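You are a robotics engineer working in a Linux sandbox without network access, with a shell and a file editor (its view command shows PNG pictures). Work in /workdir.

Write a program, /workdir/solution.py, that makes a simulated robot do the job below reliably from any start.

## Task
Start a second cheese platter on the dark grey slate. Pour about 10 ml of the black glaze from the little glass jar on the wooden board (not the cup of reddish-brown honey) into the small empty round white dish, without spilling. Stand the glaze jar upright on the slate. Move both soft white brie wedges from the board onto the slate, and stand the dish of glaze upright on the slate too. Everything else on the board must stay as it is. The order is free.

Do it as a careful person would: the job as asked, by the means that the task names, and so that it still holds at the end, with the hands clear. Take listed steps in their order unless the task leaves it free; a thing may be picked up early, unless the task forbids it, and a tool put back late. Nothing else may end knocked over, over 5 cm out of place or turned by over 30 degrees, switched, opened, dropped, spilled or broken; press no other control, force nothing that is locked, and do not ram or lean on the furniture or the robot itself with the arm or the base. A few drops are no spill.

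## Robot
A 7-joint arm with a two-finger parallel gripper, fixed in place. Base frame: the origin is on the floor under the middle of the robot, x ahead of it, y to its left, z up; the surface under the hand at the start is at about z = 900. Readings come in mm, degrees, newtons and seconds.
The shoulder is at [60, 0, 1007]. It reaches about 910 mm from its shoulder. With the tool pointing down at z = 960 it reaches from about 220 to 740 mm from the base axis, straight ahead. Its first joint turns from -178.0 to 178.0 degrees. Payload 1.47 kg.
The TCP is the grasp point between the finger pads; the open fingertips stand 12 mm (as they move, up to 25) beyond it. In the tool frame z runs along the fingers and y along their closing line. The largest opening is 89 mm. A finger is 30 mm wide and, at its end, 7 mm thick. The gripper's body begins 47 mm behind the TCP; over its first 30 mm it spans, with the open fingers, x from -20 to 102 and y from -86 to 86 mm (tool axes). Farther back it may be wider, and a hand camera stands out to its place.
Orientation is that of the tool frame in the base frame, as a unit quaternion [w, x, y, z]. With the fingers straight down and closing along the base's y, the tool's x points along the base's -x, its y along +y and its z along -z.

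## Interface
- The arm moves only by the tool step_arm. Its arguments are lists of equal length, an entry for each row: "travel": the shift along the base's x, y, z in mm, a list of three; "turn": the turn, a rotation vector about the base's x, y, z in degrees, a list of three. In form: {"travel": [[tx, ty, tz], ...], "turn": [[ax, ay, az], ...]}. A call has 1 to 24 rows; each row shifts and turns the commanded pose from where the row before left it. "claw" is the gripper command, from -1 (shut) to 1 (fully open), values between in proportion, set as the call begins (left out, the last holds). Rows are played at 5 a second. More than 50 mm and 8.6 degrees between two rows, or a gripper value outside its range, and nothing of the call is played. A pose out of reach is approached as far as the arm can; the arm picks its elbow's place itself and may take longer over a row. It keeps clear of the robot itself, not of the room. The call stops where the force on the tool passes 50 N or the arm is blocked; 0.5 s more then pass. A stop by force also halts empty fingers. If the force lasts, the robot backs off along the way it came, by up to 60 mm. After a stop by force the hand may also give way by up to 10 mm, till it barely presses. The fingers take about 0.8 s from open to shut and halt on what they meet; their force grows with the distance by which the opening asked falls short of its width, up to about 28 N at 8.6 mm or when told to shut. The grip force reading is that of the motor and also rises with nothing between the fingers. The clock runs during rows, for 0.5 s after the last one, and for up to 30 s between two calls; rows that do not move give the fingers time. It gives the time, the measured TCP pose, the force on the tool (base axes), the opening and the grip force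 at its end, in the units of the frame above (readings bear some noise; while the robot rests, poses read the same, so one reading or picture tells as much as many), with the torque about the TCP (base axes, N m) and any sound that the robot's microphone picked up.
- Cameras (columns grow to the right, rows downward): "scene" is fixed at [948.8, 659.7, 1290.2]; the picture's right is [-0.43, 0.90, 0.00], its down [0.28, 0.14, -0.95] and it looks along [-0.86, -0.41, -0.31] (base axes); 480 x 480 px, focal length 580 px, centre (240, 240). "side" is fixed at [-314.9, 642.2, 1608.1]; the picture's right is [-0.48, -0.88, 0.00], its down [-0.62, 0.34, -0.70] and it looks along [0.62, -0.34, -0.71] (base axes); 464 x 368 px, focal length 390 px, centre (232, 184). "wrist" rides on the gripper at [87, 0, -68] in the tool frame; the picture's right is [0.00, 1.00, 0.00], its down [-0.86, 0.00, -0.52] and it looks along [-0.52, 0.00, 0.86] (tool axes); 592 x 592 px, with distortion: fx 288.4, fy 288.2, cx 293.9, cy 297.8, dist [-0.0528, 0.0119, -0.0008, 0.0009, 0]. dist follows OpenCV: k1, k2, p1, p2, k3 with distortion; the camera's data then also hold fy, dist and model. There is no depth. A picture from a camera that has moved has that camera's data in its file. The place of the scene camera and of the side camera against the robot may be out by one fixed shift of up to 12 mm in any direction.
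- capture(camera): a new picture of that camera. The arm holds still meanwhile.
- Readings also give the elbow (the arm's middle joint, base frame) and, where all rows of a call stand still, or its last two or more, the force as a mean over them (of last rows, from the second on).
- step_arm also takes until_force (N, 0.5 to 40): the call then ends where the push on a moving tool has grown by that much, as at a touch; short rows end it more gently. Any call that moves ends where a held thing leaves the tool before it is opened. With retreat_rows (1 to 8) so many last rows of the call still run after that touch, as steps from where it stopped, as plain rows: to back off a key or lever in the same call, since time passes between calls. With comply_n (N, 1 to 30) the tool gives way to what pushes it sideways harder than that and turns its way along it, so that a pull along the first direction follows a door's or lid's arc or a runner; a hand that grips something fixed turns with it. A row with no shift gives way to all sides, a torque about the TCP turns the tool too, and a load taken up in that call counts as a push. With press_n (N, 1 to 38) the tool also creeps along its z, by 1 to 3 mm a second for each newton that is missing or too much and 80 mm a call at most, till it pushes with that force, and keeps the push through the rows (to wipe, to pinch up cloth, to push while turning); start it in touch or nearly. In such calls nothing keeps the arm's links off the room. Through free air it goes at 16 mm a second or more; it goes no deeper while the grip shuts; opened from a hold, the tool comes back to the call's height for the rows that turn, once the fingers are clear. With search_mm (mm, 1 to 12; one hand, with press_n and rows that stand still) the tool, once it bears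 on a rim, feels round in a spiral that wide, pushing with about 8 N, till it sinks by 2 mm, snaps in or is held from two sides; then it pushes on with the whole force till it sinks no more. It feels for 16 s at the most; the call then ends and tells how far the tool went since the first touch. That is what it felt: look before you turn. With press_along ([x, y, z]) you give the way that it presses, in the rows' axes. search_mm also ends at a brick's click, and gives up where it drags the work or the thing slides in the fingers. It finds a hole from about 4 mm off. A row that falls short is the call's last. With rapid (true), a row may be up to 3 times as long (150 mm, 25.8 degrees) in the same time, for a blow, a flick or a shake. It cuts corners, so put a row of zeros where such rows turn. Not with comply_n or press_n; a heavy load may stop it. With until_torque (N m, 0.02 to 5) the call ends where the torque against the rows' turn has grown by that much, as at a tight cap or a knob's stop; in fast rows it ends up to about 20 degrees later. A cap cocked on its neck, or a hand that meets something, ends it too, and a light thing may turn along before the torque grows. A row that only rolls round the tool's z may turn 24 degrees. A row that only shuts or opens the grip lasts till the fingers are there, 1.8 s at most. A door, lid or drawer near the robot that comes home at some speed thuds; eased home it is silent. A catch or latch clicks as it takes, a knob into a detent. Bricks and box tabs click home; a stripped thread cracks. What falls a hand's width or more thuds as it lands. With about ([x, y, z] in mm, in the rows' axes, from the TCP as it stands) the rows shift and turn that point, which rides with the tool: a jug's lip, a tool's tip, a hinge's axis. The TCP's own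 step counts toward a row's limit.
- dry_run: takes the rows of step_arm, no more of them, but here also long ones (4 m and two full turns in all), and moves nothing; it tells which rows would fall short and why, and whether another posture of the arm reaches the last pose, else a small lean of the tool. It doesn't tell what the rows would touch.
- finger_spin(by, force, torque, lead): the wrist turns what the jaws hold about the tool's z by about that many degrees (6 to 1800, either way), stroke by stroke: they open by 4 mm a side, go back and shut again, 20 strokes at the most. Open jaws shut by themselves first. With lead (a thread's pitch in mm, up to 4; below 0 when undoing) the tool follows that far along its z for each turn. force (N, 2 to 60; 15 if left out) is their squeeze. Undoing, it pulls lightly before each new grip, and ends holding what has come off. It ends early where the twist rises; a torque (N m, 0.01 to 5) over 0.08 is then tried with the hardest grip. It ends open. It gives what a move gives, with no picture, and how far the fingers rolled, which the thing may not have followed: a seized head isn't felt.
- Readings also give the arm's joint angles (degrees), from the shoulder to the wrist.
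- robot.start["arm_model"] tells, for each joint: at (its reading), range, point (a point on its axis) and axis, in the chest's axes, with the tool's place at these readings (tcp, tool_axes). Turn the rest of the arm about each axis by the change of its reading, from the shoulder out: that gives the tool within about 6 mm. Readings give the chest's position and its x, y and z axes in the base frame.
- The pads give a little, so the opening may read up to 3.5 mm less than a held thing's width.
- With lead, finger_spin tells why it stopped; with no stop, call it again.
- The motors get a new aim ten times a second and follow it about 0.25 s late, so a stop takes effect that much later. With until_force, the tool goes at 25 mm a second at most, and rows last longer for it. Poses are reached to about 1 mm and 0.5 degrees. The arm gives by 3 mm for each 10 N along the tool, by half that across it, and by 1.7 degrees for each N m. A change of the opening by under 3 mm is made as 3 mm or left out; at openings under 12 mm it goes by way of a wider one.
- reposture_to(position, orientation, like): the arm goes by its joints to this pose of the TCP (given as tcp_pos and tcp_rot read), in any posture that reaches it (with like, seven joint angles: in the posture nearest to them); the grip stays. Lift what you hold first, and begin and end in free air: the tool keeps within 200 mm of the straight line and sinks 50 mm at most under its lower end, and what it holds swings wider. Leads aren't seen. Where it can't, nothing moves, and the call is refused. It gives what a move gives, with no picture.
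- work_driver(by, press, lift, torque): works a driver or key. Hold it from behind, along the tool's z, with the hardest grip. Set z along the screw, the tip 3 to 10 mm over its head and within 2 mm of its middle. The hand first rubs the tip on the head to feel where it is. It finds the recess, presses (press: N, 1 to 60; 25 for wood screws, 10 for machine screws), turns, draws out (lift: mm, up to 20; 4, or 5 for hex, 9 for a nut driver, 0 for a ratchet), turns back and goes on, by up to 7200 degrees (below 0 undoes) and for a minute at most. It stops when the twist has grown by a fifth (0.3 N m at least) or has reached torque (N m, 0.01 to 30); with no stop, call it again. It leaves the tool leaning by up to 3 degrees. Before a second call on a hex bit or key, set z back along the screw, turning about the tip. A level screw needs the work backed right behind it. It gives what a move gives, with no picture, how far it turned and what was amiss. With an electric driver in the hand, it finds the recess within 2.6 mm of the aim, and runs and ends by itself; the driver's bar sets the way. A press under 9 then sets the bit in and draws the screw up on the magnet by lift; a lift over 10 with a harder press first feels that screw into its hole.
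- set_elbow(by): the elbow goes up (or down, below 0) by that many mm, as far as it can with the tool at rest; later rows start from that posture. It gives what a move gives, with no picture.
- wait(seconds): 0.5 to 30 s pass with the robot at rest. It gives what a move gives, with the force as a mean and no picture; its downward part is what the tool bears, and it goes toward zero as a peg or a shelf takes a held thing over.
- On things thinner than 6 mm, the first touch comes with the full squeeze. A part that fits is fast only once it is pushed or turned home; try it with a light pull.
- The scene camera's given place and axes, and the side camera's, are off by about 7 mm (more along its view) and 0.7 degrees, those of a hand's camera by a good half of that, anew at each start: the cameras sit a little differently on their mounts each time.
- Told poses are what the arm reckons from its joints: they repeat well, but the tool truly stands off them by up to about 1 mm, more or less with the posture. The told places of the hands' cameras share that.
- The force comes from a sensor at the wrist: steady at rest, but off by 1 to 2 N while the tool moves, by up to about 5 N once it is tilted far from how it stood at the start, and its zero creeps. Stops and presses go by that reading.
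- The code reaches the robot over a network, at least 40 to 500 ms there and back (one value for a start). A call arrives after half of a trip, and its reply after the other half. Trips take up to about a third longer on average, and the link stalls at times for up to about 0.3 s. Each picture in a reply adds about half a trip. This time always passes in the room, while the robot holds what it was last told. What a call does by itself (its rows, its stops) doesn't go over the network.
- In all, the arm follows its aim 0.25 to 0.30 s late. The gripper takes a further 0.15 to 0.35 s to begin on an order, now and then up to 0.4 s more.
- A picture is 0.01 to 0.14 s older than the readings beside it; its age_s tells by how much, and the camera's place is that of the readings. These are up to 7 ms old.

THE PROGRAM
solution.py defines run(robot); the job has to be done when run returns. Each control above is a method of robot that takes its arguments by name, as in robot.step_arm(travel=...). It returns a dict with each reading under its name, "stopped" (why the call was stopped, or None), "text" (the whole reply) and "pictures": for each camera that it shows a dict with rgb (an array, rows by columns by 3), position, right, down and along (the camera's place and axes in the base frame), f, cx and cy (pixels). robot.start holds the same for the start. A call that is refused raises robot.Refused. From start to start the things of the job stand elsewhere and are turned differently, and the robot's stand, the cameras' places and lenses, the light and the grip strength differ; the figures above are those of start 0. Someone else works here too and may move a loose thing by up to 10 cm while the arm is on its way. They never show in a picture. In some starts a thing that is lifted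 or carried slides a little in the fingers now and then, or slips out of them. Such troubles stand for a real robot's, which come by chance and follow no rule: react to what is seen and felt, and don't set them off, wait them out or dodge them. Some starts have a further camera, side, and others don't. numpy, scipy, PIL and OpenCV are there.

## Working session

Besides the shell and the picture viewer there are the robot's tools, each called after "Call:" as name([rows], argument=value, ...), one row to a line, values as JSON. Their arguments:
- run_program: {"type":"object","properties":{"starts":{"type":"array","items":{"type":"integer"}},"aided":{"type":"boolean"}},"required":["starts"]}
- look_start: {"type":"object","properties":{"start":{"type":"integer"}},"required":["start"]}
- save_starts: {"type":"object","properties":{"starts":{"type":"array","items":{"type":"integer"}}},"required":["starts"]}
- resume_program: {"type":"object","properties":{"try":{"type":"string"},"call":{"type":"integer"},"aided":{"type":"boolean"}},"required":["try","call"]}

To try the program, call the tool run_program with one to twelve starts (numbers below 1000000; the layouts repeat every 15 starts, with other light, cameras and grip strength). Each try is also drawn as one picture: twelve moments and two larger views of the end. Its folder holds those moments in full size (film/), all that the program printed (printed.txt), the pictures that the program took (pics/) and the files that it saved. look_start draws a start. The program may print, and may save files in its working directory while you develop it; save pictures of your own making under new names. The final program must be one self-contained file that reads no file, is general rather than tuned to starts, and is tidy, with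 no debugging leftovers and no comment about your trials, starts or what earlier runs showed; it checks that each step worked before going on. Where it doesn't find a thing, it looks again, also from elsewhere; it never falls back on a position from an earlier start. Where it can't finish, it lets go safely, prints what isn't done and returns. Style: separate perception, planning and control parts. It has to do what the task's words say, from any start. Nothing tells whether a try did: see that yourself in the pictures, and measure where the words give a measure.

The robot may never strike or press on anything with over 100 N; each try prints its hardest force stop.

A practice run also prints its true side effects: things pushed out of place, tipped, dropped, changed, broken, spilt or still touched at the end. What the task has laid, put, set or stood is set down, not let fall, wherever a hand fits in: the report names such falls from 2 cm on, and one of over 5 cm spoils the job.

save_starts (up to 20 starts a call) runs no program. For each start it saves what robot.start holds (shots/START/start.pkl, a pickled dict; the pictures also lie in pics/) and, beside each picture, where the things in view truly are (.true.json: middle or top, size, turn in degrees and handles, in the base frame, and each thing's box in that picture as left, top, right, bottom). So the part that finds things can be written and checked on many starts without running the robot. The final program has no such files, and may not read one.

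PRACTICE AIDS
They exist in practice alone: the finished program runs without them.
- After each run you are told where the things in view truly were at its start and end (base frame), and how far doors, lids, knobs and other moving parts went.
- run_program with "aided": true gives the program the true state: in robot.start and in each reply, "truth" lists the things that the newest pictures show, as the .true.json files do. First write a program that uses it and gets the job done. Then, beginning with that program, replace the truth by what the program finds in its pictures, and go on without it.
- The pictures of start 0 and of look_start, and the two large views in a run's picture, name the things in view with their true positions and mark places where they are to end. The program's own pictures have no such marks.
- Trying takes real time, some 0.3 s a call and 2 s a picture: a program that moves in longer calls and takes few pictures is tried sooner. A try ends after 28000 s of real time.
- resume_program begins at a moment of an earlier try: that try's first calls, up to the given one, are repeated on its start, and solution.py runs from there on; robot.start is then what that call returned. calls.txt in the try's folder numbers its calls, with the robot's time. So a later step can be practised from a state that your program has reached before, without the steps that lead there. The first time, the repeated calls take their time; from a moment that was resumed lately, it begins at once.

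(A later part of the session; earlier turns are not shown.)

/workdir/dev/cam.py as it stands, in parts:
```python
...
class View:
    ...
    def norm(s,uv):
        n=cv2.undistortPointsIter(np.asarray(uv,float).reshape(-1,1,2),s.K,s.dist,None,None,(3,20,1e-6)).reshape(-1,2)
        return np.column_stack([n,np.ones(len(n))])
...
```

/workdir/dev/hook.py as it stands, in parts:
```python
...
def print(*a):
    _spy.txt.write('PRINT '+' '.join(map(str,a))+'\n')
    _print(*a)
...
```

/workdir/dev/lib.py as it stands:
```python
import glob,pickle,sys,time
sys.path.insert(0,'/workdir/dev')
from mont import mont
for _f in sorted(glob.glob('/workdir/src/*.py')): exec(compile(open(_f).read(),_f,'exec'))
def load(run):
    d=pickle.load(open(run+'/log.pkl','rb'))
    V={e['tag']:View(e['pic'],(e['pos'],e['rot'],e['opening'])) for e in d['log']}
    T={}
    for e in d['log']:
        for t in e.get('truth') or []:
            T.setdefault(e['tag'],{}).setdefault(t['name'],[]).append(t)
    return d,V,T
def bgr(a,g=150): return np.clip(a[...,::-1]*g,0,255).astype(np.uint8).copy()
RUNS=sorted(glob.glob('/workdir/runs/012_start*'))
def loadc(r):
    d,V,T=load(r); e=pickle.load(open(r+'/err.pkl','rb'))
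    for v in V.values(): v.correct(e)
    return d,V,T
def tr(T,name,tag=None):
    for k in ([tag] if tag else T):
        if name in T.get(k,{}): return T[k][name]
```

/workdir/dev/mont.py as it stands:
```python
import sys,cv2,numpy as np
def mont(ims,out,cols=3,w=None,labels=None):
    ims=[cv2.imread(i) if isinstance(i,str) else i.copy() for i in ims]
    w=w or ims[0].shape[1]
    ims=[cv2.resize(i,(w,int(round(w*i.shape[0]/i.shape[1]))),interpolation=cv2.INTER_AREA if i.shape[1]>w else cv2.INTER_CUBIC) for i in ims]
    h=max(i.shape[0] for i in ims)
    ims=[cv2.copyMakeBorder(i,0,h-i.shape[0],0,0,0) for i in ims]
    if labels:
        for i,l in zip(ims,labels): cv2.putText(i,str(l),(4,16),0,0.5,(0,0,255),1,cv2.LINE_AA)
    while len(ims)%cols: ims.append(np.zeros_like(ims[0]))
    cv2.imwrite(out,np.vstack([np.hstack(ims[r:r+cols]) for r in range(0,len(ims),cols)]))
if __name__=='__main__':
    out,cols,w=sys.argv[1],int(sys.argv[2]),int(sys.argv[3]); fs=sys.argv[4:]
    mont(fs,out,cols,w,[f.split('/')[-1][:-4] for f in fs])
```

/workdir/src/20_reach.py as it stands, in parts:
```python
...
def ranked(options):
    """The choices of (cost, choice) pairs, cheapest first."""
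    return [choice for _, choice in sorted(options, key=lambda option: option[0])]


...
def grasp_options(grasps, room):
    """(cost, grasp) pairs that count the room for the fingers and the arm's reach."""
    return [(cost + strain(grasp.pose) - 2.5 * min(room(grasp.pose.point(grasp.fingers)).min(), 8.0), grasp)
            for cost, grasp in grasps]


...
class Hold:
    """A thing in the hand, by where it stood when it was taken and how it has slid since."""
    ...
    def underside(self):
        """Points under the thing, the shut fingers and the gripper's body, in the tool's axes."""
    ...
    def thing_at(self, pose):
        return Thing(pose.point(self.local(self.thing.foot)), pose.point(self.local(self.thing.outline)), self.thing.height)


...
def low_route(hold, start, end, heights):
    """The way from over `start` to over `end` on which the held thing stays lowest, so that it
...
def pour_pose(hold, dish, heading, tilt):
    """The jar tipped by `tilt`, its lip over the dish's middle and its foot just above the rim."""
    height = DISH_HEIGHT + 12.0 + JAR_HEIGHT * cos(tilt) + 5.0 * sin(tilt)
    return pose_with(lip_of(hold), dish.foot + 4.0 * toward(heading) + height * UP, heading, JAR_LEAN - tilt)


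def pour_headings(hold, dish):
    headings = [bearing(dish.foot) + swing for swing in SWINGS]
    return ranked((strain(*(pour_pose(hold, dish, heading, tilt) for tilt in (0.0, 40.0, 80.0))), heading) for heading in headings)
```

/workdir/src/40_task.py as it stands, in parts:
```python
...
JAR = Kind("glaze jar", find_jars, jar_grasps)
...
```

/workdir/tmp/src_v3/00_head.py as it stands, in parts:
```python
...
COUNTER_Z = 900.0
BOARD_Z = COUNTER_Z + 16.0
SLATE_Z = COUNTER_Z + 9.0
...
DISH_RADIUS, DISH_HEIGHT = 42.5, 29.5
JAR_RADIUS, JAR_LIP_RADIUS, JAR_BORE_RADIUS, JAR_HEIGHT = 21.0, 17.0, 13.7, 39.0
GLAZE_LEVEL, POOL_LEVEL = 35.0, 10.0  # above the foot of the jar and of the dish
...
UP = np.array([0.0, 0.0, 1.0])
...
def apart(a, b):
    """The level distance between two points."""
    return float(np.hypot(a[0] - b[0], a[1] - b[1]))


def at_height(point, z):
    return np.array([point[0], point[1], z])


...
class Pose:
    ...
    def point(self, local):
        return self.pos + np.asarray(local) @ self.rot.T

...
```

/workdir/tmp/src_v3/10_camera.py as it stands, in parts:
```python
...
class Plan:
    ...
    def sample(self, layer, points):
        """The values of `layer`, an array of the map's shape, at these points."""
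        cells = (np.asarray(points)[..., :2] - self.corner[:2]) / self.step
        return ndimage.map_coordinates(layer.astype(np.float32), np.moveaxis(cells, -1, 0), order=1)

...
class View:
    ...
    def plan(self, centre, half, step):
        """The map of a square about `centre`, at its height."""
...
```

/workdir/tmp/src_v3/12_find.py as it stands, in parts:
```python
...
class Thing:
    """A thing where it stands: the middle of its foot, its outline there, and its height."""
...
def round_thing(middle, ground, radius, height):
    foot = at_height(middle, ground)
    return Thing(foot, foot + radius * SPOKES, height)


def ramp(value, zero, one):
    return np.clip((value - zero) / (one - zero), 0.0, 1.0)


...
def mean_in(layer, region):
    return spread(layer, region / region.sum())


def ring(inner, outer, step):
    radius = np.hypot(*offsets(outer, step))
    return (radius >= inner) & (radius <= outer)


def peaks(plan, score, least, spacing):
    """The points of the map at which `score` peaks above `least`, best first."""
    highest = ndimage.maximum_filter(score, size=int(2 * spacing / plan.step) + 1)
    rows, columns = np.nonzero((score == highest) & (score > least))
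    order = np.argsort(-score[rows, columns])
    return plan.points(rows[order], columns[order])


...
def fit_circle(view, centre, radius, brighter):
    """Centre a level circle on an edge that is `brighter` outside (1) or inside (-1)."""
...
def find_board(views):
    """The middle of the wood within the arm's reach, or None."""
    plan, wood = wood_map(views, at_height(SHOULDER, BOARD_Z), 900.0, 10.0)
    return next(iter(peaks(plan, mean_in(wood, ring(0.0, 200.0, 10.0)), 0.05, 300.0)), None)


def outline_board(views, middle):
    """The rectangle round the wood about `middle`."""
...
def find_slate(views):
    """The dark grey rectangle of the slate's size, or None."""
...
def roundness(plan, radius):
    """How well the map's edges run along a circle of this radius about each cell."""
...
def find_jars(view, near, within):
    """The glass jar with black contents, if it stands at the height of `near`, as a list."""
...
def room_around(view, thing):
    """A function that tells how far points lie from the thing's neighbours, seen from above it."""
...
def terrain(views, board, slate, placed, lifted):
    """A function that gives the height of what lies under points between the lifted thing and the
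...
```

View /workdir/tmp/a.png

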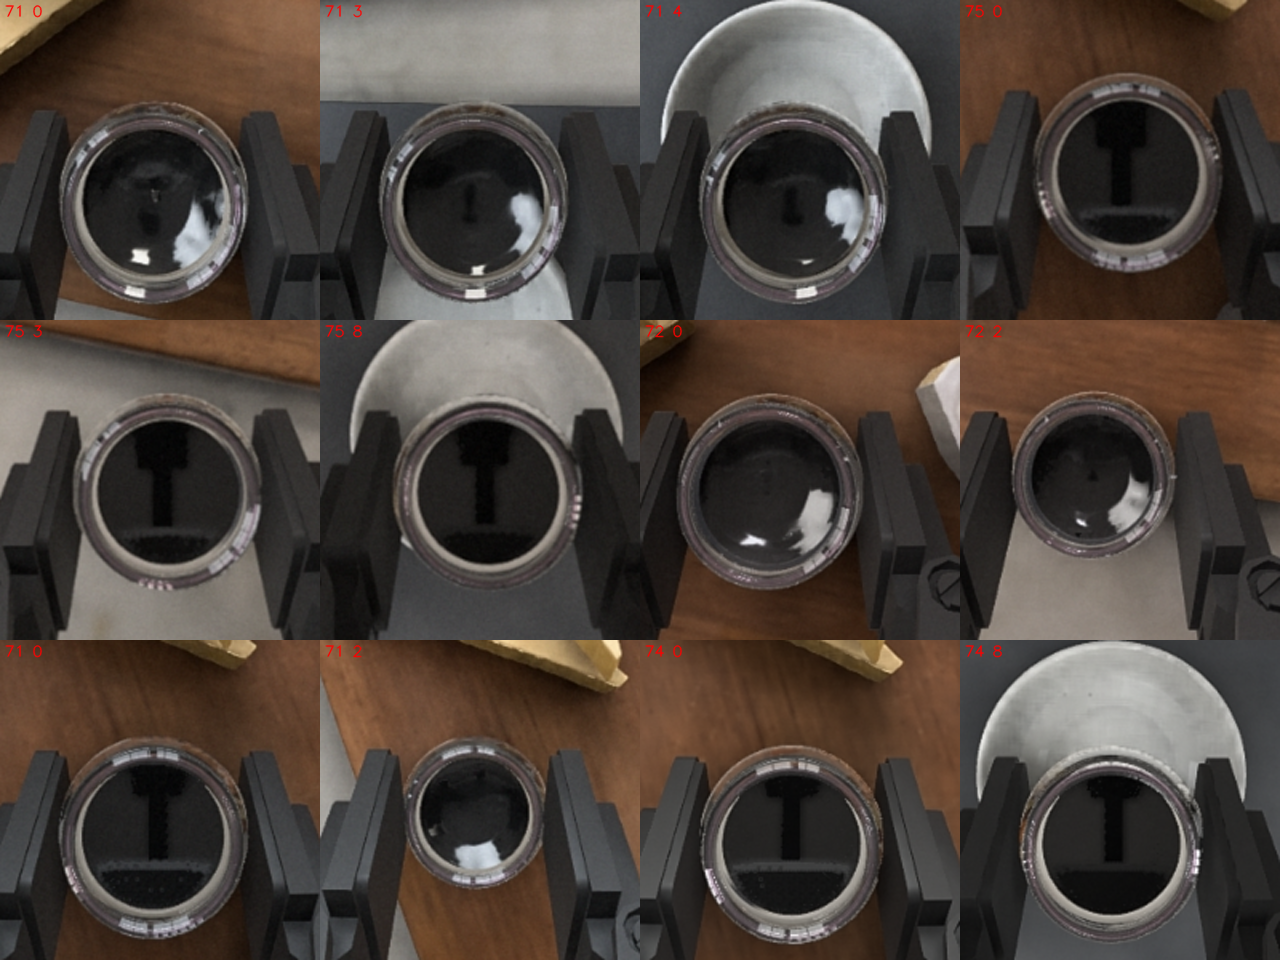

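```bash
cd /workdir/dev && cat > t24.py <<'E'
from lib import *
np.set_printoptions(precision=0,suppress=True)
def slide2(jar,gripped,later):
    later = copy(later)
    later.pos, later.rot = gripped.pos, gripped.rot
    top, step, leeway = jar.foot + JAR_HEIGHT * UP, 0.5, 10.0
    def shade(view, centre, half):
        return np.log(np.clip(view.plan(centre, half, step).grey, 0.1, CL)).astype(np.float32)
    pattern, mask = shade(gripped, top, RO), ring(RI, RO, step).astype(np.float32)
    drops = np.arange(-4.0, 37.0, 1.0)
    match = np.array([cv2.matchTemplate(shade(later, top - drop * UP, RO + leeway), pattern, cv2.TM_CCOEFF_NORMED, mask=mask) for drop in drops])
    match=np.nan_to_num(match,posinf=0)
    drop, row, column = np.unravel_index(match.argmax(), match.shape)
    return np.array([row * step - leeway, column * step - leeway, -drops[drop]]),match.max()
S=[]
for r in sorted(glob.glob('../runs/02[24]_start*')):
    d,V,T=loadc(r)
    for i,e in enumerate(d['log']):
        if 'thing' not in e or e['thing'][2]!=39.: continue
        if 'thing' not in d['log'][i-1]: ref=d['log'][i-1]
        def loc(e):
            t=[t for t in e['truth'] if t['name']=='small glaze jar'][0]; return (np.array(t['centre'])-e['pos'])@e['rot']@ref['rot'].T
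        S.append((r[-11:],Thing(*e['thing']),V[ref['tag']],V[e['tag']],loc(e)-loc(ref)))
for CL,RI,RO in ((0.5,9,17.5),(0.35,9,17.5),(0.5,0,17.5),(0.5,11,19),(0.8,9,17.5),(0.5,10,16)):
    t0=time.time(); R=[slide2(*s[1:4]) for s in S]; err=np.array([x[0][2]-s[4][2] for x,s in zip(R,S)])
    print(CL,RI,RO,len(S),'err',np.sort(err)[[0,1,2,3,-3,-2,-1]],'minmatch',round(min(x[1] for x in R),2),[(x[0].tolist(),round(float(x[1]),2),round(s[4][2])) for x,s in zip(R,S) if s[4][2]<-5],round((time.time()-t0)/len(S),2))
E
python t24.py
```

```text
0.5 9 17.5 89 err [-1. -1. -1. -1.  2.  3.  3.] minmatch 0.6 [([-0.5, -1.0, -30.0], 0.63, -33), ([-0.5, -1.0, -30.0], 0.63, -33), ([0.5, 1.0, -28.0], 0.62, -30), ([0.0, -0.5, -13.0], 0.63, -13), ([1.0, 1.5, -14.0], 0.93, -15)] 0.15
0.35 9 17.5 89 err [-2. -2. -1. -1.  3.  3.  3.] minmatch 0.57 [([-0.5, -1.0, -30.0], 0.59, -33), ([-0.5, -1.0, -30.0], 0.58, -33), ([0.5, 1.0, -27.0], 0.57, -30), ([0.0, -0.5, -12.0], 0.62, -13), ([0.5, 1.5, -15.0], 0.94, -15)] 0.13
0.5 0 17.5 89 err [-2. -2. -1. -1.  2.  2.  2.] minmatch 0.57 [([-0.5, -1.0, -31.0], 0.61, -33), ([-0.5, -1.0, -31.0], 0.58, -33), ([0.5, 1.5, -28.0], 0.59, -30), ([0.0, -0.5, -14.0], 0.6, -13), ([1.0, 1.5, -14.0], 0.92, -15)] 0.15
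0.5 11 19 89 err [-1. -1. -1. -1.  2.  3.  3.] minmatch 0.61 [([-0.5, -1.0, -30.0], 0.71, -33), ([-0.5, -1.0, -30.0], 0.69, -33), ([0.5, 1.0, -28.0], 0.69, -30), ([0.0, -0.5, -13.0], 0.74, -13), ([1.0, 1.5, -13.0], 0.84, -15)] 0.15
0.8 9 17.5 89 err [-2. -2. -2. -2.  2.  2.  3.] minmatch 0.53 [([-0.5, -1.0, -31.0], 0.61, -33), ([-0.5, -1.0, -31.0], 0.62, -33), ([0.5, 1.0, -28.0], 0.61, -30), ([0.0, -0.5, -14.0], 0.59, -13), ([0.5, 1.5, -15.0], 0.92, -15)] 0.14
0.5 10 16 89 err [-2. -2. -2. -2.  3.  4.  4.] minmatch 0.56 [([-0.5, -1.0, -30.0], 0.63, -33), ([-0.5, -1.0, -30.0], 0.62, -33), ([0.5, 1.0, -27.0], 0.6, -30), ([0.5, -0.5, -9.0], 0.6, -13), ([0.5, 1.5, -15.0], 0.93, -15)] 0.14
```

```bash
cd /workdir/dev && cat > t25.py <<'E'
from lib import *
I=[];L=[]
d,V,T=loadc('../runs/024_start71')
for k in V:
    if k.split(':')[0] in('47','88','133','136','154','174','177','197','200','207','139','141') or ('locate' in k and 75<int(k.split(':')[0])<100):
        c=np.array(tr(T,'small glaze jar',k)[0]['centre'],float); v=V[k]; near=at_height(c,c[2]-19.5)
        plan=v.plan(near+GLAZE_LEVEL*UP,40,1.0); m=(40,40)
        disc, glass = ring(0.0, 11.0, plan.step), ring(14.0, 17.5, plan.step)
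        black = mean_in(ramp(plan.grey, 0.5, 0.35) * ramp(plan.rgb[..., 0] - plan.rgb[..., 2], 0.07, 0.03) * plan.seen, disc)
        colourless = mean_in(ramp(np.ptp(plan.rgb, axis=2), 0.17, 0.1) * plan.seen, glass)
        contrast = 1 - mean_in(plan.grey, disc) / (mean_in(plan.grey, glass) + 0.01)
        around = mean_in(plan.grey, ring(24.0, 30.0, plan.step)); ro=roundness(plan, JAR_BORE_RADIUS)
        print(k,[round(float(x[m]),2) for x in(black,colourless,contrast,around,ro)],len(find_jars(v,near,30)),round(fit_circle(v,near+GLAZE_LEVEL*UP,JAR_BORE_RADIUS,1)[1],2))
        I.append(bgr(v.plan(near+GLAZE_LEVEL*UP,36,0.3).rgb,200)); L.append(k[:12])
mont(I,'../tmp/a.png',6,240,L)
E
python t25.py
```

```text
99:locate/pick [0.94, 1.0, 0.53, 0.35, 0.52] 1 0.81
133:inspect_slate/take_stock [0.85, 0.73, 0.46, 0.53, 0.35] 0 0.56
136:locate/take_stock [0.91, 0.99, 0.56, 0.32, 0.5] 0 0.88
139:_search/locate [0.91, 0.99, 0.52, 0.33, 0.46] 0 0.78
141:_search/locate [0.87, 1.0, 0.42, 0.39, 0.44] 0 0.76
154:locate/pick [0.92, 0.99, 0.55, 0.32, 0.5] 1 0.89
174:locate/take_stock [0.93, 0.99, 0.57, 0.32, 0.52] 1 0.89
177:locate/pick [0.9, 0.99, 0.51, 0.32, 0.52] 1 0.89
197:locate/take_stock [0.91, 0.99, 0.55, 0.32, 0.5] 1 0.86
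200:locate/pick [0.93, 0.99, 0.59, 0.32, 0.48] 1 0.83
207:pick/bring [0.96, 0.98, 0.65, 0.34, 0.56] 1 0.75
```

View /workdir/tmp/a.png

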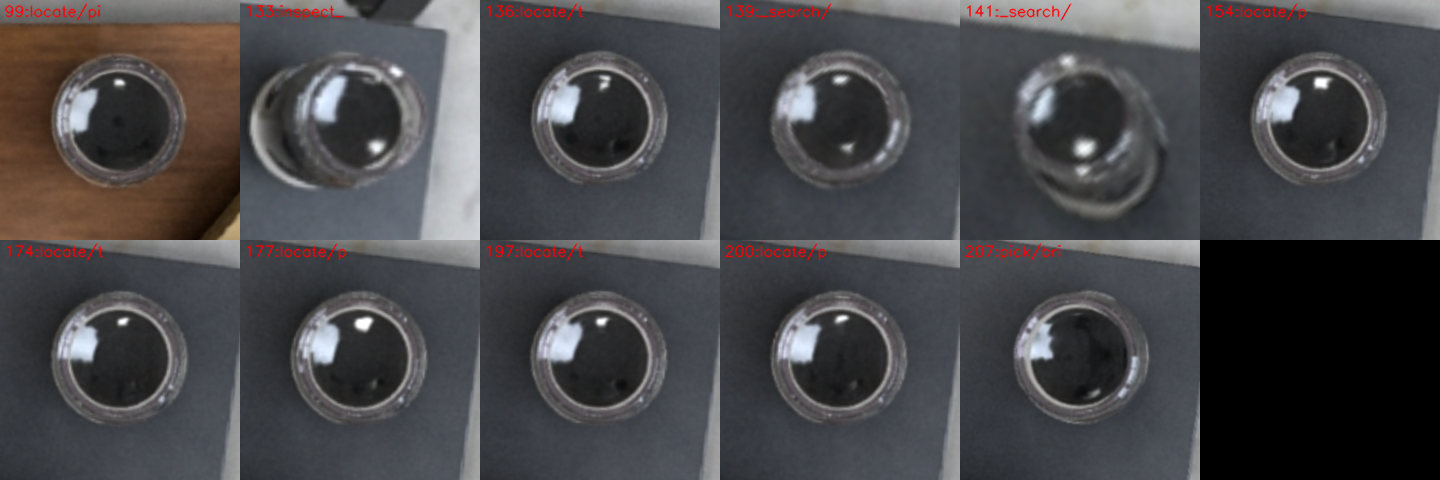

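```bash
cd /workdir/dev && nproc && cat > t26.py <<'E'
from lib import *
from multiprocessing import Pool
def feats(view,near,within):
    plan = view.plan(near + GLAZE_LEVEL * UP, within + 30.0, 1.0)
    disc, glass = ring(0.0, 11.0, plan.step), ring(14.0, 17.5, plan.step)
    black = mean_in(ramp(plan.grey, 0.5, 0.35) * ramp(plan.rgb[..., 0] - plan.rgb[..., 2], 0.07, 0.03) * plan.seen, disc)
    colourless = mean_in(ramp(np.ptp(plan.rgb, axis=2), 0.17, 0.1) * plan.seen, glass)
    g=np.minimum(plan.grey,0.5)
    contrast = 1 - mean_in(g, disc) / (mean_in(plan.grey, glass) + 0.01)
    around = mean_in(plan.grey, ring(24.0, 30.0, plan.step)); ro=roundness(plan, JAR_BORE_RADIUS)
    score = ramp(black,0.5,0.85) * colourless * ramp(contrast, 0.05, 0.35) * ramp(around, 0.18, 0.26) * ro
    for guess in peaks(plan, score, 0.15, 20.0):
        m,a=fit_circle(view, guess, JAR_BORE_RADIUS, 1)
        if apart(m,near)<within: yield m,[float(plan.sample(x,guess[None])[0]) for x in(score,black,colourless,contrast,around,ro)]+[a]
def one(r):
    cv2.setNumThreads(1)
    try: d,V,T=loadc(r)
    except Exception: return []
    out=[]; last=None
    for k,v in V.items():
        t=T.get(k,{}).get('small glaze jar')
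        if t: last=t[0]
        if any(w in k for w in('pour','check_seat','stand_on','_dump')) or last is None or (last.get('tilt') or 0)>5: continue
        c=np.array(last['centre'],float); g=min((COUNTER_Z,SLATE_Z,BOARD_Z),key=lambda z:abs(z-c[2]+19.5))
        e=[e for e in d['log'] if e['tag']==k][0]
        if e['opening']<80: continue
        F=list(feats(v,at_height(v.pos,g),330.))
        hit=[f for m,f in F if apart(m,c)<8]; off=apart(v.pos,c); h=v.pos[2]-g
        if t and off<0.45*h: out.append((1,r[-11:],k,round(off),round(h),hit[0] if hit else [0]*7))
        out+=[(0,r[-11:],k,np.round(m[:2]).tolist(),round(apart(m,c)),f) for m,f in F if apart(m,c)>=8]
    return out
if __name__=='__main__':
    R=sum(Pool(4).map(one,sorted(glob.glob('../runs/018_*')+glob.glob('../runs/02[024]_*'))),[])
    pickle.dump(R,open('../tmp/jars.pkl','wb'))
    f=lambda x:(*x[1:5],np.round(x[5],2).tolist())
    Tt=sorted([x for x in R if x[0]],key=lambda x:x[5][0]*(x[5][6]>0.4)); print(len(Tt)); [print(f(x)) for x in Tt[:14]]
    print('close'); [print(f(x)) for x in Tt if x[4]<230 and x[3]<40 and x[5][0]*(x[5][6]>0.4)<0.5]
    Ff=sorted([x for x in R if not x[0] and x[5][6]>0.4],key=lambda x:-x[5][0]); print(len(Ff)); [print(f(x)) for x in Ff[:14]]
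E
time python t26.py
```

```text
2
325
('018_start51', '164:locate/take_stock', 76, 198, [0, 0, 0, 0, 0, 0, 0])
('018_start51', '195:locate/take_stock', 75, 201, [0, 0, 0, 0, 0, 0, 0])
('018_start53', '142:inspect_slate/take_stock', 117, 290, [0, 0, 0, 0, 0, 0, 0])
('018_start53', '178:inspect_slate/take_stock', 118, 290, [0, 0, 0, 0, 0, 0, 0])
('018_start53', '207:inspect_slate/take_stock', 118, 290, [0, 0, 0, 0, 0, 0, 0])
('020_start63', '146:inspect_slate/take_stock', 117, 295, [0, 0, 0, 0, 0, 0, 0])
('020_start63', '190:inspect_slate/take_stock', 118, 296, [0, 0, 0, 0, 0, 0, 0])
('020_start63', '231:inspect_slate/take_stock', 117, 295, [0, 0, 0, 0, 0, 0, 0])
('020_start65', '148:inspect_slate/take_stock', 86, 292, [0.63, 1.0, 1.0, 0.45, 0.41, 0.63, 0.0])
('024_start71', '149:_search/locate', 169, 416, [0, 0, 0, 0, 0, 0, 0])
('024_start71', '151:_search/locate', 168, 417, [0, 0, 0, 0, 0, 0, 0])
('024_start71', '167:_search/locate', 172, 416, [0, 0, 0, 0, 0, 0, 0])
('024_start71', '169:_search/locate', 168, 416, [0, 0, 0, 0, 0, 0, 0])
('024_start71', '190:_search/locate', 169, 417, [0, 0, 0, 0, 0, 0, 0])
close
('024_start71', '200:locate/pick', 2, 198, [0.49, 0.94, 0.99, 0.64, 0.32, 0.49, 0.83])
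76
('022_start70', '261:locate/take_stock', [289.0, 166.0], 158, [0.51, 1.0, 1.0, 0.71, 0.37, 0.51, 0.5])
('018_start46', '18:locate/pick', [-11.0, 421.0], 479, [0.5, 1.0, 1.0, 0.43, 0.29, 0.5, 0.58])
('020_start61', '18:locate/pick', [-12.0, 425.0], 478, [0.5, 1.0, 1.0, 0.45, 0.27, 0.5, 0.58])
('018_start52', '6:survey', [301.0, 152.0], 450, [0.49, 1.0, 1.0, 0.34, 0.49, 0.5, 0.5])
('024_start76', '103:locate/pick', [-25.0, 424.0], 492, [0.48, 1.0, 1.0, 0.41, 0.28, 0.48, 0.58])
('020_start52', '6:survey', [301.0, 152.0], 450, [0.48, 1.0, 1.0, 0.35, 0.48, 0.48, 0.47])
('024_start52', '45:locate/pick', [27.0, 427.0], 441, [0.48, 1.0, 1.0, 0.63, 0.44, 0.48, 0.5])
('022_start52', '6:survey', [301.0, 152.0], 450, [0.48, 1.0, 1.0, 0.35, 0.48, 0.49, 0.47])
('024_start76', '18:locate/pick', [-9.0, 427.0], 476, [0.48, 1.0, 1.0, 0.43, 0.28, 0.48, 0.57])
('024_start76', '45:locate/pick', [-6.0, 425.0], 474, [0.48, 1.0, 1.0, 0.41, 0.28, 0.48, 0.57])
('018_start52', '18:locate/pick', [27.0, 427.0], 441, [0.47, 1.0, 1.0, 0.64, 0.45, 0.47, 0.5])
('024_start76', '74:locate/pick', [-12.0, 424.0], 479, [0.47, 1.0, 1.0, 0.41, 0.28, 0.47, 0.56])
('022_start52', '18:locate/pick', [27.0, 427.0], 441, [0.47, 1.0, 1.0, 0.65, 0.44, 0.47, 0.47])
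('024_start75', '60:inspect_slate/take_stock', [70.0, 177.0], 502, [0.46, 1.0, 1.0, 0.39, 0.45, 0.46, 0.65])
real	2m20.289s
user	4m19.033s
sys	0m12.319s
```

```bash
cd /workdir/dev && python - <<'E'
import pickle,numpy as np,collections
R=pickle.load(open('../tmp/jars.pkl','rb'))
C=collections.defaultdict(list)
for x in R:
    if x[0]: C[(x[2].split(':')[1],'close' if x[3]<40 and x[4]<230 else '')].append(x[5])
for k,v in C.items():
    v=np.array(v); p=v[:,0]*v[:,6]; print(k,len(v),'score>.42&a>.4',((v[:,0]>.42)&(v[:,6]>.4)).sum(),'prod>.31',(p>.31).sum(),np.round(np.sort(p)[:6],2))
F=sorted([x for x in R if not x[0]],key=lambda x:-x[5][0]*x[5][6])
for x in F[:8]: print(x[1:5],round(x[5][0]*x[5][6],2))
print([(x[1:5],np.round(x[5],2)[[0,6]].tolist()) for x in F if x[4]<300 and x[5][0]*x[5][6]>0.12])
E
```

```text
('survey', '') 110 score>.42&a>.4 110 prod>.31 110 [0.35 0.36 0.42 0.46 0.46 0.46]
('survey', 'close') 3 score>.42&a>.4 3 prod>.31 3 [0.62 0.69 0.7 ]
('locate/pick', 'close') 41 score>.42&a>.4 41 prod>.31 41 [0.41 0.41 0.43 0.46 0.48 0.55]
('pick/bring', 'close') 39 score>.42&a>.4 39 prod>.31 39 [0.4  0.46 0.48 0.5  0.5  0.51]
('inspect_slate/take_stock', '') 101 score>.42&a>.4 91 prod>.31 88 [0. 0. 0. 0. 0. 0.]
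('locate/take_stock', '') 6 score>.42&a>.4 4 prod>.31 2 [0.   0.   0.27 0.29 0.39 0.45]
('locate/take_stock', 'close') 10 score>.42&a>.4 10 prod>.31 10 [0.38 0.38 0.39 0.45 0.45 0.49]
('_search/locate', '') 15 score>.42&a>.4 8 prod>.31 8 [0. 0. 0. 0. 0. 0.]
('024_start75', '60:inspect_slate/take_stock', [70.0, 177.0], 502) 0.3
('018_start46', '18:locate/pick', [-11.0, 421.0], 479) 0.29
('020_start61', '18:locate/pick', [-12.0, 425.0], 478) 0.29
('024_start75', '255:inspect_slate/take_stock', [64.0, 176.0], 238) 0.29
('024_start76', '103:locate/pick', [-25.0, 424.0], 492) 0.28
('024_start75', '210:inspect_slate/take_stock', [65.0, 176.0], 238) 0.28
('024_start75', '169:inspect_slate/take_stock', [64.0, 176.0], 238) 0.28
('018_start59', '193:inspect_slate/take_stock', [68.0, 172.0], 269) 0.28
[(('024_start75', '255:inspect_slate/take_stock', [64.0, 176.0], 238), [0.44, 0.65]), (('024_start75', '210:inspect_slate/take_stock', [65.0, 176.0], 238), [0.43, 0.65]), (('024_start75', '169:inspect_slate/take_stock', [64.0, 176.0], 238), [0.43, 0.65]), (('018_start59', '193:inspect_slate/take_stock', [68.0, 172.0], 269), [0.43, 0.65]), (('018_start59', '138:inspect_slate/take_stock', [68.0, 172.0], 269), [0.42, 0.65]), (('018_start59', '165:inspect_slate/take_stock', [68.0, 172.0], 269), [0.45, 0.6]), (('024_start75', '296:inspect_slate/take_stock', [64.0, 176.0], 238), [0.42, 0.64]), (('022_start70', '261:locate/take_stock', [289.0, 166.0], 158), [0.51, 0.5]), (('018_start50', '134:inspect_slate/take_stock', [275.0, 116.0], 196), [0.41, 0.42]), (('022_start69', '203:inspect_slate/take_stock', [565.0, 139.0], 83), [0.43, 0.38]), (('018_start50', '185:inspect_slate/take_stock', [275.0, 117.0], 196), [0.4, 0.39]), (('024_start71', '197:locate/take_stock', [343.0, 231.0], 29), [0.39,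 0.39]), (('024_start71', '174:locate/take_stock', [343.0, 231.0], 29), [0.37, 0.4]), (('020_start65', '221:inspect_slate/take_stock', [276.0, 118.0], 195), [0.36, 0.42]), (('018_start54', '131:inspect_slate/take_stock', [563.0, 140.0], 67), [0.41, 0.36]), (('024_start71', '200:locate/pick', [343.0, 231.0], 29), [0.4, 0.36]), (('018_start54', '157:inspect_slate/take_stock', [563.0, 140.0], 67), [0.42, 0.35]), (('024_start70', '155:inspect_slate/take_stock', [559.0, 208.0], 134), [0.43, 0.33]), (('020_start65', '186:inspect_slate/take_stock', [566.0, 135.0], 221), [0.4, 0.36]), (('024_start71', '136:locate/take_stock', [343.0, 231.0], 29), [0.38, 0.38]), (('024_start71', '154:locate/pick', [343.0, 231.0], 29), [0.38, 0.38]), (('018_start55', '207:inspect_slate/take_stock', [557.0, 207.0], 132), [0.39, 0.36]), (('022_start69', '249:inspect_slate/take_stock', [565.0, 139.0], 84), [0.4, 0.35]), (('020_start60', '163:inspect_slate/take_stock', [522.0, 163.0], 284), [0.39, 0.36]), (('024_start70', '248:inspect_slate/take_stock', [559.0, 208.0], 133), [0.38, 0.36]), (('018_start59', '165:inspect_slate/take_stock', [249.0, 131.0], 171), [0.33, 0.42]), (('018_start59', '165:inspect_slate/take_stock', [556.0, 132.0], 294), [0.41, 0.33]), (('022_start70', '213:inspect_slate/take_stock', [559.0, 207.0], 134), [0.39, 0.35]), (('024_start70', '203:inspect_slate/take_stock', [559.0, 208.0], 134), [0.37, 0.36]), (('018_start59', '193:inspect_slate/take_stock', [556.0, 132.0], 293), [0.41, 0.33]), (('020_start62', '177:inspect_slate/take_stock', [520.0, 173.0], 221), [0.4, 0.33]), (('020_start52', '54:pick/bring', [296.0, 561.0], 146), [0.37, 0.36]), (('018_start55', '182:inspect_slate/take_stock', [557.0, 207.0], 132), [0.37, 0.36]), (('018_start47', '132:inspect_slate/take_stock', [517.0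, 173.0], 219), [0.4, 0.33]), (('020_start60', '198:inspect_slate/take_stock', [521.0, 163.0], 283), [0.4, 0.33]), (('018_start55', '131:inspect_slate/take_stock', [557.0, 207.0], 132), [0.38, 0.35]), (('018_start50', '160:inspect_slate/take_stock', [563.0, 133.0], 206), [0.38, 0.35]), (('018_start50', '134:inspect_slate/take_stock', [563.0, 133.0], 206), [0.4, 0.33]), (('022_start69', '159:inspect_slate/take_stock', [565.0, 139.0], 84), [0.38, 0.35]), (('020_start62', '211:inspect_slate/take_stock', [520.0, 173.0], 221), [0.38, 0.35]), (('018_start49', '183:inspect_slate/take_stock', [564.0, 130.0], 216), [0.35, 0.38]), (('018_start55', '157:inspect_slate/take_stock', [557.0, 207.0], 132), [0.39, 0.33]), (('018_start54', '186:inspect_slate/take_stock', [563.0, 141.0], 67), [0.43, 0.31]), (('024_start71', '163:_search/locate', [217.0, 316.0], 179), [0.37, 0.35]), (('024_start71', '145:_search/locate', [218.0, 317.0], 179), [0.39, 0.33]), (('020_start65', '148:inspect_slate/take_stock', [566.0, 134.0], 221), [0.4, 0.32]), (('020_start60', '231:inspect_slate/take_stock', [522.0, 163.0], 284), [0.37, 0.35]), (('018_start50', '160:inspect_slate/take_stock', [275.0, 117.0], 196), [0.4, 0.32]), (('022_start69', '23:pick/bring', [364.0, 558.0], 44), [0.22, 0.57]), (('020_start65', '186:inspect_slate/take_stock', [275.0, 119.0], 195), [0.35, 0.36]), (('018_start54', '131:inspect_slate/take_stock', [539.0, 185.0], 29), [0.39, 0.32]), (('018_start57', '173:inspect_slate/take_stock', [232.0, 221.0], 173), [0.28, 0.44]), (('018_start54', '188:locate/take_stock', [406.0, 254.0], 127), [0.33, 0.38]), (('018_start47', '185:inspect_slate/take_stock', [517.0, 172.0], 219), [0.37, 0.33]), (('024_start75', '210:inspect_slate/take_stock', [519.0, 164.0], 281), [0.37, 0.33]), (('018_start54',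 '157:inspect_slate/take_stock', [539.0, 185.0], 29), [0.32, 0.39]), (('020_start64', '214:inspect_slate/take_stock', [565.0, 129.0], 231), [0.36, 0.35]), (('020_start65', '221:inspect_slate/take_stock', [566.0, 134.0], 221), [0.35, 0.35]), (('024_start75', '296:inspect_slate/take_stock', [518.0, 164.0], 281), [0.38, 0.32])]
```

```bash
cd /workdir/dev && cat route.py | head -50; for r in ../runs/024_start{70,73,74,75,76} ../runs/022_start{67,68,69}; do echo $r $(grep -A1 -B1 "check_seat/carry/carry_over/pour" $r/trace.txt | grep -o "('small gla', \[[^]]*\]" | grep -o "[0-9.]*\]" | tr -d ']' | tr '\n' ' '); done
```

```text
from lib import *
def demo(r):
    d,V,T=loadc(r); K=list(V); wide=[V[k] for k in K[:3]]
    board=outline_board(wide,find_board(wide)); slate=find_slate(wide); views=wide+wide[-1:]; placed=[]; ims=[]; lab=[]
    for i,k in enumerate(K):
        if 'inspect' in k: views[-1]=V[k]
        if 'locate/pick' in k and 'dump' not in k and i+1<len(K) and 'pick/bring' in K[i+1] and len(placed)<4:
            v=V[k]; kind=(DISH,JAR,WEDGE,WEDGE)[len(placed)]
            th=kind.find(v,at_height(v.pos,ground_at(v.pos,board,slate)),20)
            if not th: continue
            th=th[0]; g=ranked(grasp_options(kind.grasps(th),room_around(v,th)))[0]; h=Hold(th,g)
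            t0=time.time(); H=terrain(views+[v],board,slate,placed,th); t1=time.time()
            end=set_down_poses(h,slate,placed)[0]; t2=time.time()
            legs=[(g.pose,end)]
            if kind is JAR: p=pour_pose(h,placed[0],pour_headings(h,placed[0])[0],0); legs=[(g.pose,p),(p,end)]
            plan=v.plan(at_height((th.foot+slate.centre)/2,900),340,2.); im=cv2.applyColorMap((ramp(H(plan.grid),895,975)*255).astype(np.uint8),cv2.COLORMAP_BONE)
            px=lambda p: tuple(int(x) for x in ((p-plan.corner)[1::-1]/2).round()); hi=0;L=0
            for a,b in legs:
                R=low_route(h,a,b,H); F=np.array([h.thing_at(p).foot for p in R])
                for p in R[::16]: cv2.polylines(im,[np.array([px(q) for q in h.thing_at(p).outline])],True,(255,160,0),1)
                for f in F: cv2.circle(im,px(f),2,(0,255,0) if f[2]<931 else (0,255,255) if f[2]<955 else (0,0,255),-1)
                ds=np.linalg.norm(np.diff(F[:,:2],axis=0),axis=1); hi+=ds[F[1:,2]>931].sum(); L+=ds.sum()
            ims.append(im); lab.append(f"{r[-2:]} {hi:.0f}/{L:.0f} t{t1-t0:.1f} {t2-t1:.1f} {time.time()-t2:.1f}"); placed.append(h.thing_at(end))
    return ims,lab
I,L=[],[]
for r in sys.argv[1:]:
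    i,l=demo(r); I+=i; L+=l
mont(I,'/workdir/tmp/a.png',4,341,L)
../runs/024_start70 949.0 936.0 940.0 971.0 971.0
../runs/024_start73 949.0 949.0 933.0 933.0 941.0 962.0 971.0
../runs/024_start74 948.0 948.0 932.0 935.0 941.0 969.0 970.0
../runs/024_start75 949.0 949.0 933.0 936.0 943.0 963.0 972.0
../runs/024_start76 948.0 947.0 940.0 970.0 970.0
../runs/022_start67 948.0 941.0 971.0 971.0
../runs/022_start68 949.0 948.0 932.0 944.0 971.0 972.0
../runs/022_start69 948.0 948.0 971.0 970.0
```

```bash
cd /workdir/dev && cat > t27.py <<'E'
from lib import *
np.set_printoptions(precision=0,suppress=True,linewidth=200)
def demo(r):
    d,V,T=loadc(r); K=list(V); wide=[V[k] for k in K[:3]]
    board=outline_board(wide,find_board(wide)); slate=find_slate(wide); views=wide+wide[-1:]
    c=np.array(d['log'][-1]['truth'] and [t for e in d['log'] for t in e['truth'] or [] if t['name']=='dip dish' and 922<t['centre'][2]<926][-1]['centre'],float)
    dish=round_thing(c,SLATE_Z,DISH_RADIUS,DISH_HEIGHT)
    for i,k in enumerate(K):
        if 'inspect' in k: views[-1]=V[k]
        if 'locate/pick' in k and 'pick/bring' in K[i+1]:
            v=V[k]; th=find_jars(v,at_height(v.pos,BOARD_Z),20)
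            if not th: continue
            th=th[0]; g=ranked(grasp_options(JAR.grasps(th),room_around(v,th)))[0]; h=Hold(th,g)
            H=terrain(views+[v],board,slate,[dish],th)
            R=low_route(h,g.pose,pour_pose(h,dish,pour_headings(h,dish)[0],0),H); F=np.array([h.thing_at(p).foot for p in R])
            s=np.cumsum([0]+list(np.linalg.norm(np.diff(F[:,:2],axis=0),axis=1)))
            print(r[-2:],np.interp(np.arange(0,130,10),s,F[:,2])-916, end=' ')
            p=R[3]; U=p.point(h.underside); need=H(U)-U[:,2]; j=need.argmax(); print('binds',j,len(U),h.underside[j],H(U)[j]); return
for r in sys.argv[1:]: demo(r)
E
python t27.py ../runs/024_start{71,72,52,70,73,74,75,76} ../runs/022_start{67,68,69}
```

```text
71 [31. 31. 31. 23. 13. 13. 13. 13. 13. 13. 13. 23. 33.] binds 75 108 [-20.  51. -18.] 966.0
72 [31. 31. 31. 31. 27. 17. 13. 13. 13. 13. 13. 12.  3.] binds 75 108 [-20.  51. -18.] 966.0
52 [31. 31. 31. 25. 15. 13. 13. 13. 13. 13. 12.  7. 17.] binds 75 108 [-20.  51. -18.] 966.0
70 [31. 31. 31. 27. 17. 13. 13. 13. 13. 13. 11.  2. -3.] binds 75 108 [-20.  51. -18.] 966.0
73 [13. 13. 13. 13. 13. 13. 13. 13. 13. 13. 13. 13. 11.] binds 0 108 [ 2.  5. 41.] 916.0
74 [31. 31. 31. 28. 18. 13. 13. 13. 13. 13. 13. 13. 13.] binds 75 108 [-20.  51. -18.] 966.0
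75 [31. 31. 31. 31. 25. 15. 13. 13. 13. 13. 13. 12.  3.] binds 75 108 [-20.  51. -18.] 966.0
76 [31. 31. 31. 31. 28. 18. 13. 13. 13. 13. 13. 11.  6.] binds 75 108 [-20.  51. -18.] 966.0
67 [31. 31. 31. 23. 13. 13. 13. 13. 13. 13. 12.  8. 18.] binds 75 108 [-20.  51. -18.] 966.0
68 [13. 13. 13. 13. 13. 13. 13. 13. 13. 13. 13. 13. 10.] binds 0 108 [ 2.  4. 42.] 916.0
69 [31. 31. 31. 26. 16. 13. 13. 13. 13. 13. 13. 13. 13.] binds 75 108 [-20.  51. -18.] 966.0
```

```bash
cd /workdir/dev && cat > t28.py <<'E'
from lib import *
import re,os
A={'022_start52':11,'022_start67':11,'022_start68':11,'022_start69':10,'022_start70':11,'024_start71':11,'024_start52':10,'024_start70':9,'024_start73':8,'024_start74':11,'024_start75':9,'024_start76':8}
for r in sorted(glob.glob('../runs/01[68]_start*')):
    for f in glob.glob(r+'/*.txt')+glob.glob(r+'/*.json'):
        m=re.search(r'spilled (\d+) ml',open(f).read())
        if m: A[os.path.basename(r)]=int(m.group(1))
print(A); print(os.listdir('../runs/018_start46'))
for r in sorted(glob.glob('../runs/01[68]_start*')+glob.glob('../runs/02[024]_start*')):
    P=[tuple(map(float,l.split()[2:4])) for l in open(r+'/trace.txt') if l.startswith('PRINT pour')] if os.path.exists(r+'/trace.txt') else []
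    print(r[-11:],A.get(r[-11:],'-'),' '.join(f'{t:g}:{p:.0f}' for t,p in P if t>=28))
E
python t28.py
```

```text
{'022_start52': 11, '022_start67': 11, '022_start68': 11, '022_start69': 10, '022_start70': 11, '024_start71': 11, '024_start52': 10, '024_start70': 9, '024_start73': 8, '024_start74': 11, '024_start75': 9, '024_start76': 8}
['film', 'err.pkl', 'calls.txt', 'solution.py', 'trace.txt', 'printed.txt', 'pics', 'log.pkl', 'film.png']
016_start31 - 30:0 34:0 36:0 38:0 40:0 42:4 44:15 46:16 48:18 50:23 52:24 54:24 56:27 58:28 60:28 62:28
016_start33 - 30:0 34:0 36:1 38:4 40:7 42:10 44:12 46:15 48:19 50:19 52:24 54:26 56:24 58:27 60:28
016_start35 - 30:0 34:0 36:0 38:0 40:0 42:0 44:12 46:15 48:18 50:21 52:21 54:26 56:27 58:27 60:28
016_start41 - 30:0 34:0 36:0 38:2 40:8 42:10 44:12 46:14 48:19 50:21 52:21 54:26 56:26 58:26 60:28
016_start43 - 
018_start43 - 28:0 32:0 36:0 38:0 40:0 42:10 44:12 46:15 48:17 50:23 52:23 54:26 56:27 58:27 59:28
018_start46 - 28:0 32:0 36:0 38:0 40:0 42:7 44:12 46:15 48:21 50:23 52:22 54:26 56:27 58:26 59:28
018_start47 - 28:0 32:0 36:0 38:0 40:9 42:11 44:11 46:15 48:19 50:21 52:21 54:26 56:27 58:27 59:27
018_start49 - 28:0 32:0 36:0 38:3 40:7 42:9 44:10 46:13 48:19 50:20 52:20 54:25 56:25 58:27 59:27
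018_start50 - 28:0 32:0 36:0 38:0 40:0 42:9 44:11 46:13 48:16 50:21 52:21 54:24 56:23 58:27 60:27 62:27 63:27
018_start51 - 28:0 32:0 36:0 38:0 40:0 42:5 44:13 46:16 48:17 50:24 52:24 54:25 56:25 58:27 60:28 62:27 63:28
018_start52 - 
018_start53 - 28:0 32:0 36:0 38:0 40:0 42:2 44:5 46:9 48:10 50:13 52:19 54:22 56:24 58:25 60:26 62:26 63:27
018_start54 - 28:0 32:0 36:0 38:0 40:0 42:8 44:14 46:16 48:20 50:21 52:21 54:26 56:27 58:27 59:28
018_start55 - 30:0 34:0 36:0 38:0 40:1 42:9 44:13 46:15 48:20 50:22 52:22 54:26 56:27 58:27 59:28
018_start57 - 30:0 34:0 36:0 38:5 40:10 42:12 44:12 46:15 48:19 50:22 52:21 54:26 56:27 58:27 59:28
018_start59 - 28:0 32:0 36:0 38:0 40:0 42:4 44:13 46:16 48:17 50:22 52:21 54:25 56:24 58:28 60:28 62:27 63:27
020_start52 - 28:0 32:0 36:0 38:5 40:6 42:8 44:13 46:17 48:19 50:21 52:24 54:24 56:27 58:28 60:28 61:27
020_start60 - 30:0 34:0 36:0 38:4 40:7 42:9 44:12 46:16 48:19 50:22 52:24 54:24 56:26 58:27 60:27 61:27
020_start61 - 28:0 32:0 36:0 38:0 40:2 42:10 44:12 46:14 48:20 50:21 52:20 54:26 56:27 58:27 59:28
020_start62 - 28:0 32:0 36:0 38:0 40:10 42:12 44:13 46:16 48:18 50:22 52:22 54:26 56:27 58:27 59:28
020_start63 - 28:0 32:0 36:0 38:1 40:6 42:8 44:11 46:16 48:20 50:22 52:19 54:25 56:26 58:26 59:28
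020_start64 - 28:0 32:1 36:0 38:8 40:9 42:11 44:12 46:16 48:20 50:22 52:22 54:17 56:26 58:14 60:16 61:16 63:28
020_start65 - 28:0 32:0 36:2 38:9 40:10 42:11 44:14 46:17 48:15 50:22 52:17 54:25 56:16 58:16 60:28 62:16 64:28 65:28
020_start66 - 30:0 34:0 36:0 38:0 40:8 42:13 44:13 46:16 48:19 50:17 52:24 54:26 56:25 58:28 59:27
022_start52 11 28:0 32:0 36:0 38:0 40:0 42:10 44:14 46:17 48:19 50:23 52:24 54:24 56:27 58:26 60:28 61:28
022_start67 11 30:0 34:1 36:2 38:4 40:9 42:12 44:13 46:17 48:21 50:22 52:25 54:25 56:27 58:28 60:28 61:28
022_start68 11 28:0 32:0 36:0 38:0 40:0 42:6 44:11 46:17 48:18 50:23 52:23 54:24 56:27 58:28 60:28 61:28
022_start69 10 30:0 34:0 36:4 38:7 40:8 42:8 44:13 46:18 48:20 50:23 52:22 54:26 56:27 58:27 59:28
022_start70 11 30:0 34:0 36:0 38:0 40:0 42:6 44:14 46:16 48:20 50:22 52:25 54:24 56:28 58:28 60:28 61:28
022_start71 - 28:0 32:0 36:0 38:2 40:9 42:10 44:12 46:16 48:21 50:23 52:24 54:26 56:26 58:28 59:27
024_start52 10 28:0 32:0 36:0 38:8 40:11 42:12 44:14 46:17 48:21 50:22 52:24 54:23 56:27 58:27 59.5:28
024_start70 9 30:0 34:0 36:0 38:4 40:4 42:7 44:15 46:18 48:19 50:23 52:25 54:25 55.5:28
024_start71 11 28:0 32:0 36:0 38:0 40:0 42:0 44:0 46:0 48:4 50:13 52:16 54:18 56:22 58:24 60:24 62:24 64:28 66:28 67.5:28
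024_start72 - 
024_start73 8 30:0 34:0 36:0 38:0 40:1 42:3 44:14 46:17 48:18 50:24 52:25 54:26 56:27 57.5:27
024_start74 11 30:0 34:0 36:0 38:0 40:0 42:7 44:10 46:14 48:21 50:19 52:24 54:24 56:27 58:27 59.5:28
024_start75 9 30:0 34:0 36:0 38:0 40:0 42:12 44:14 46:17 48:22 50:21 52:24 54:26 56:26 57.5:28
024_start76 8 30:0 34:0 36:2 38:7 40:10 42:10 44:14 46:16 48:15 50:23 52:21 54:27 56:26 57.5:28
```

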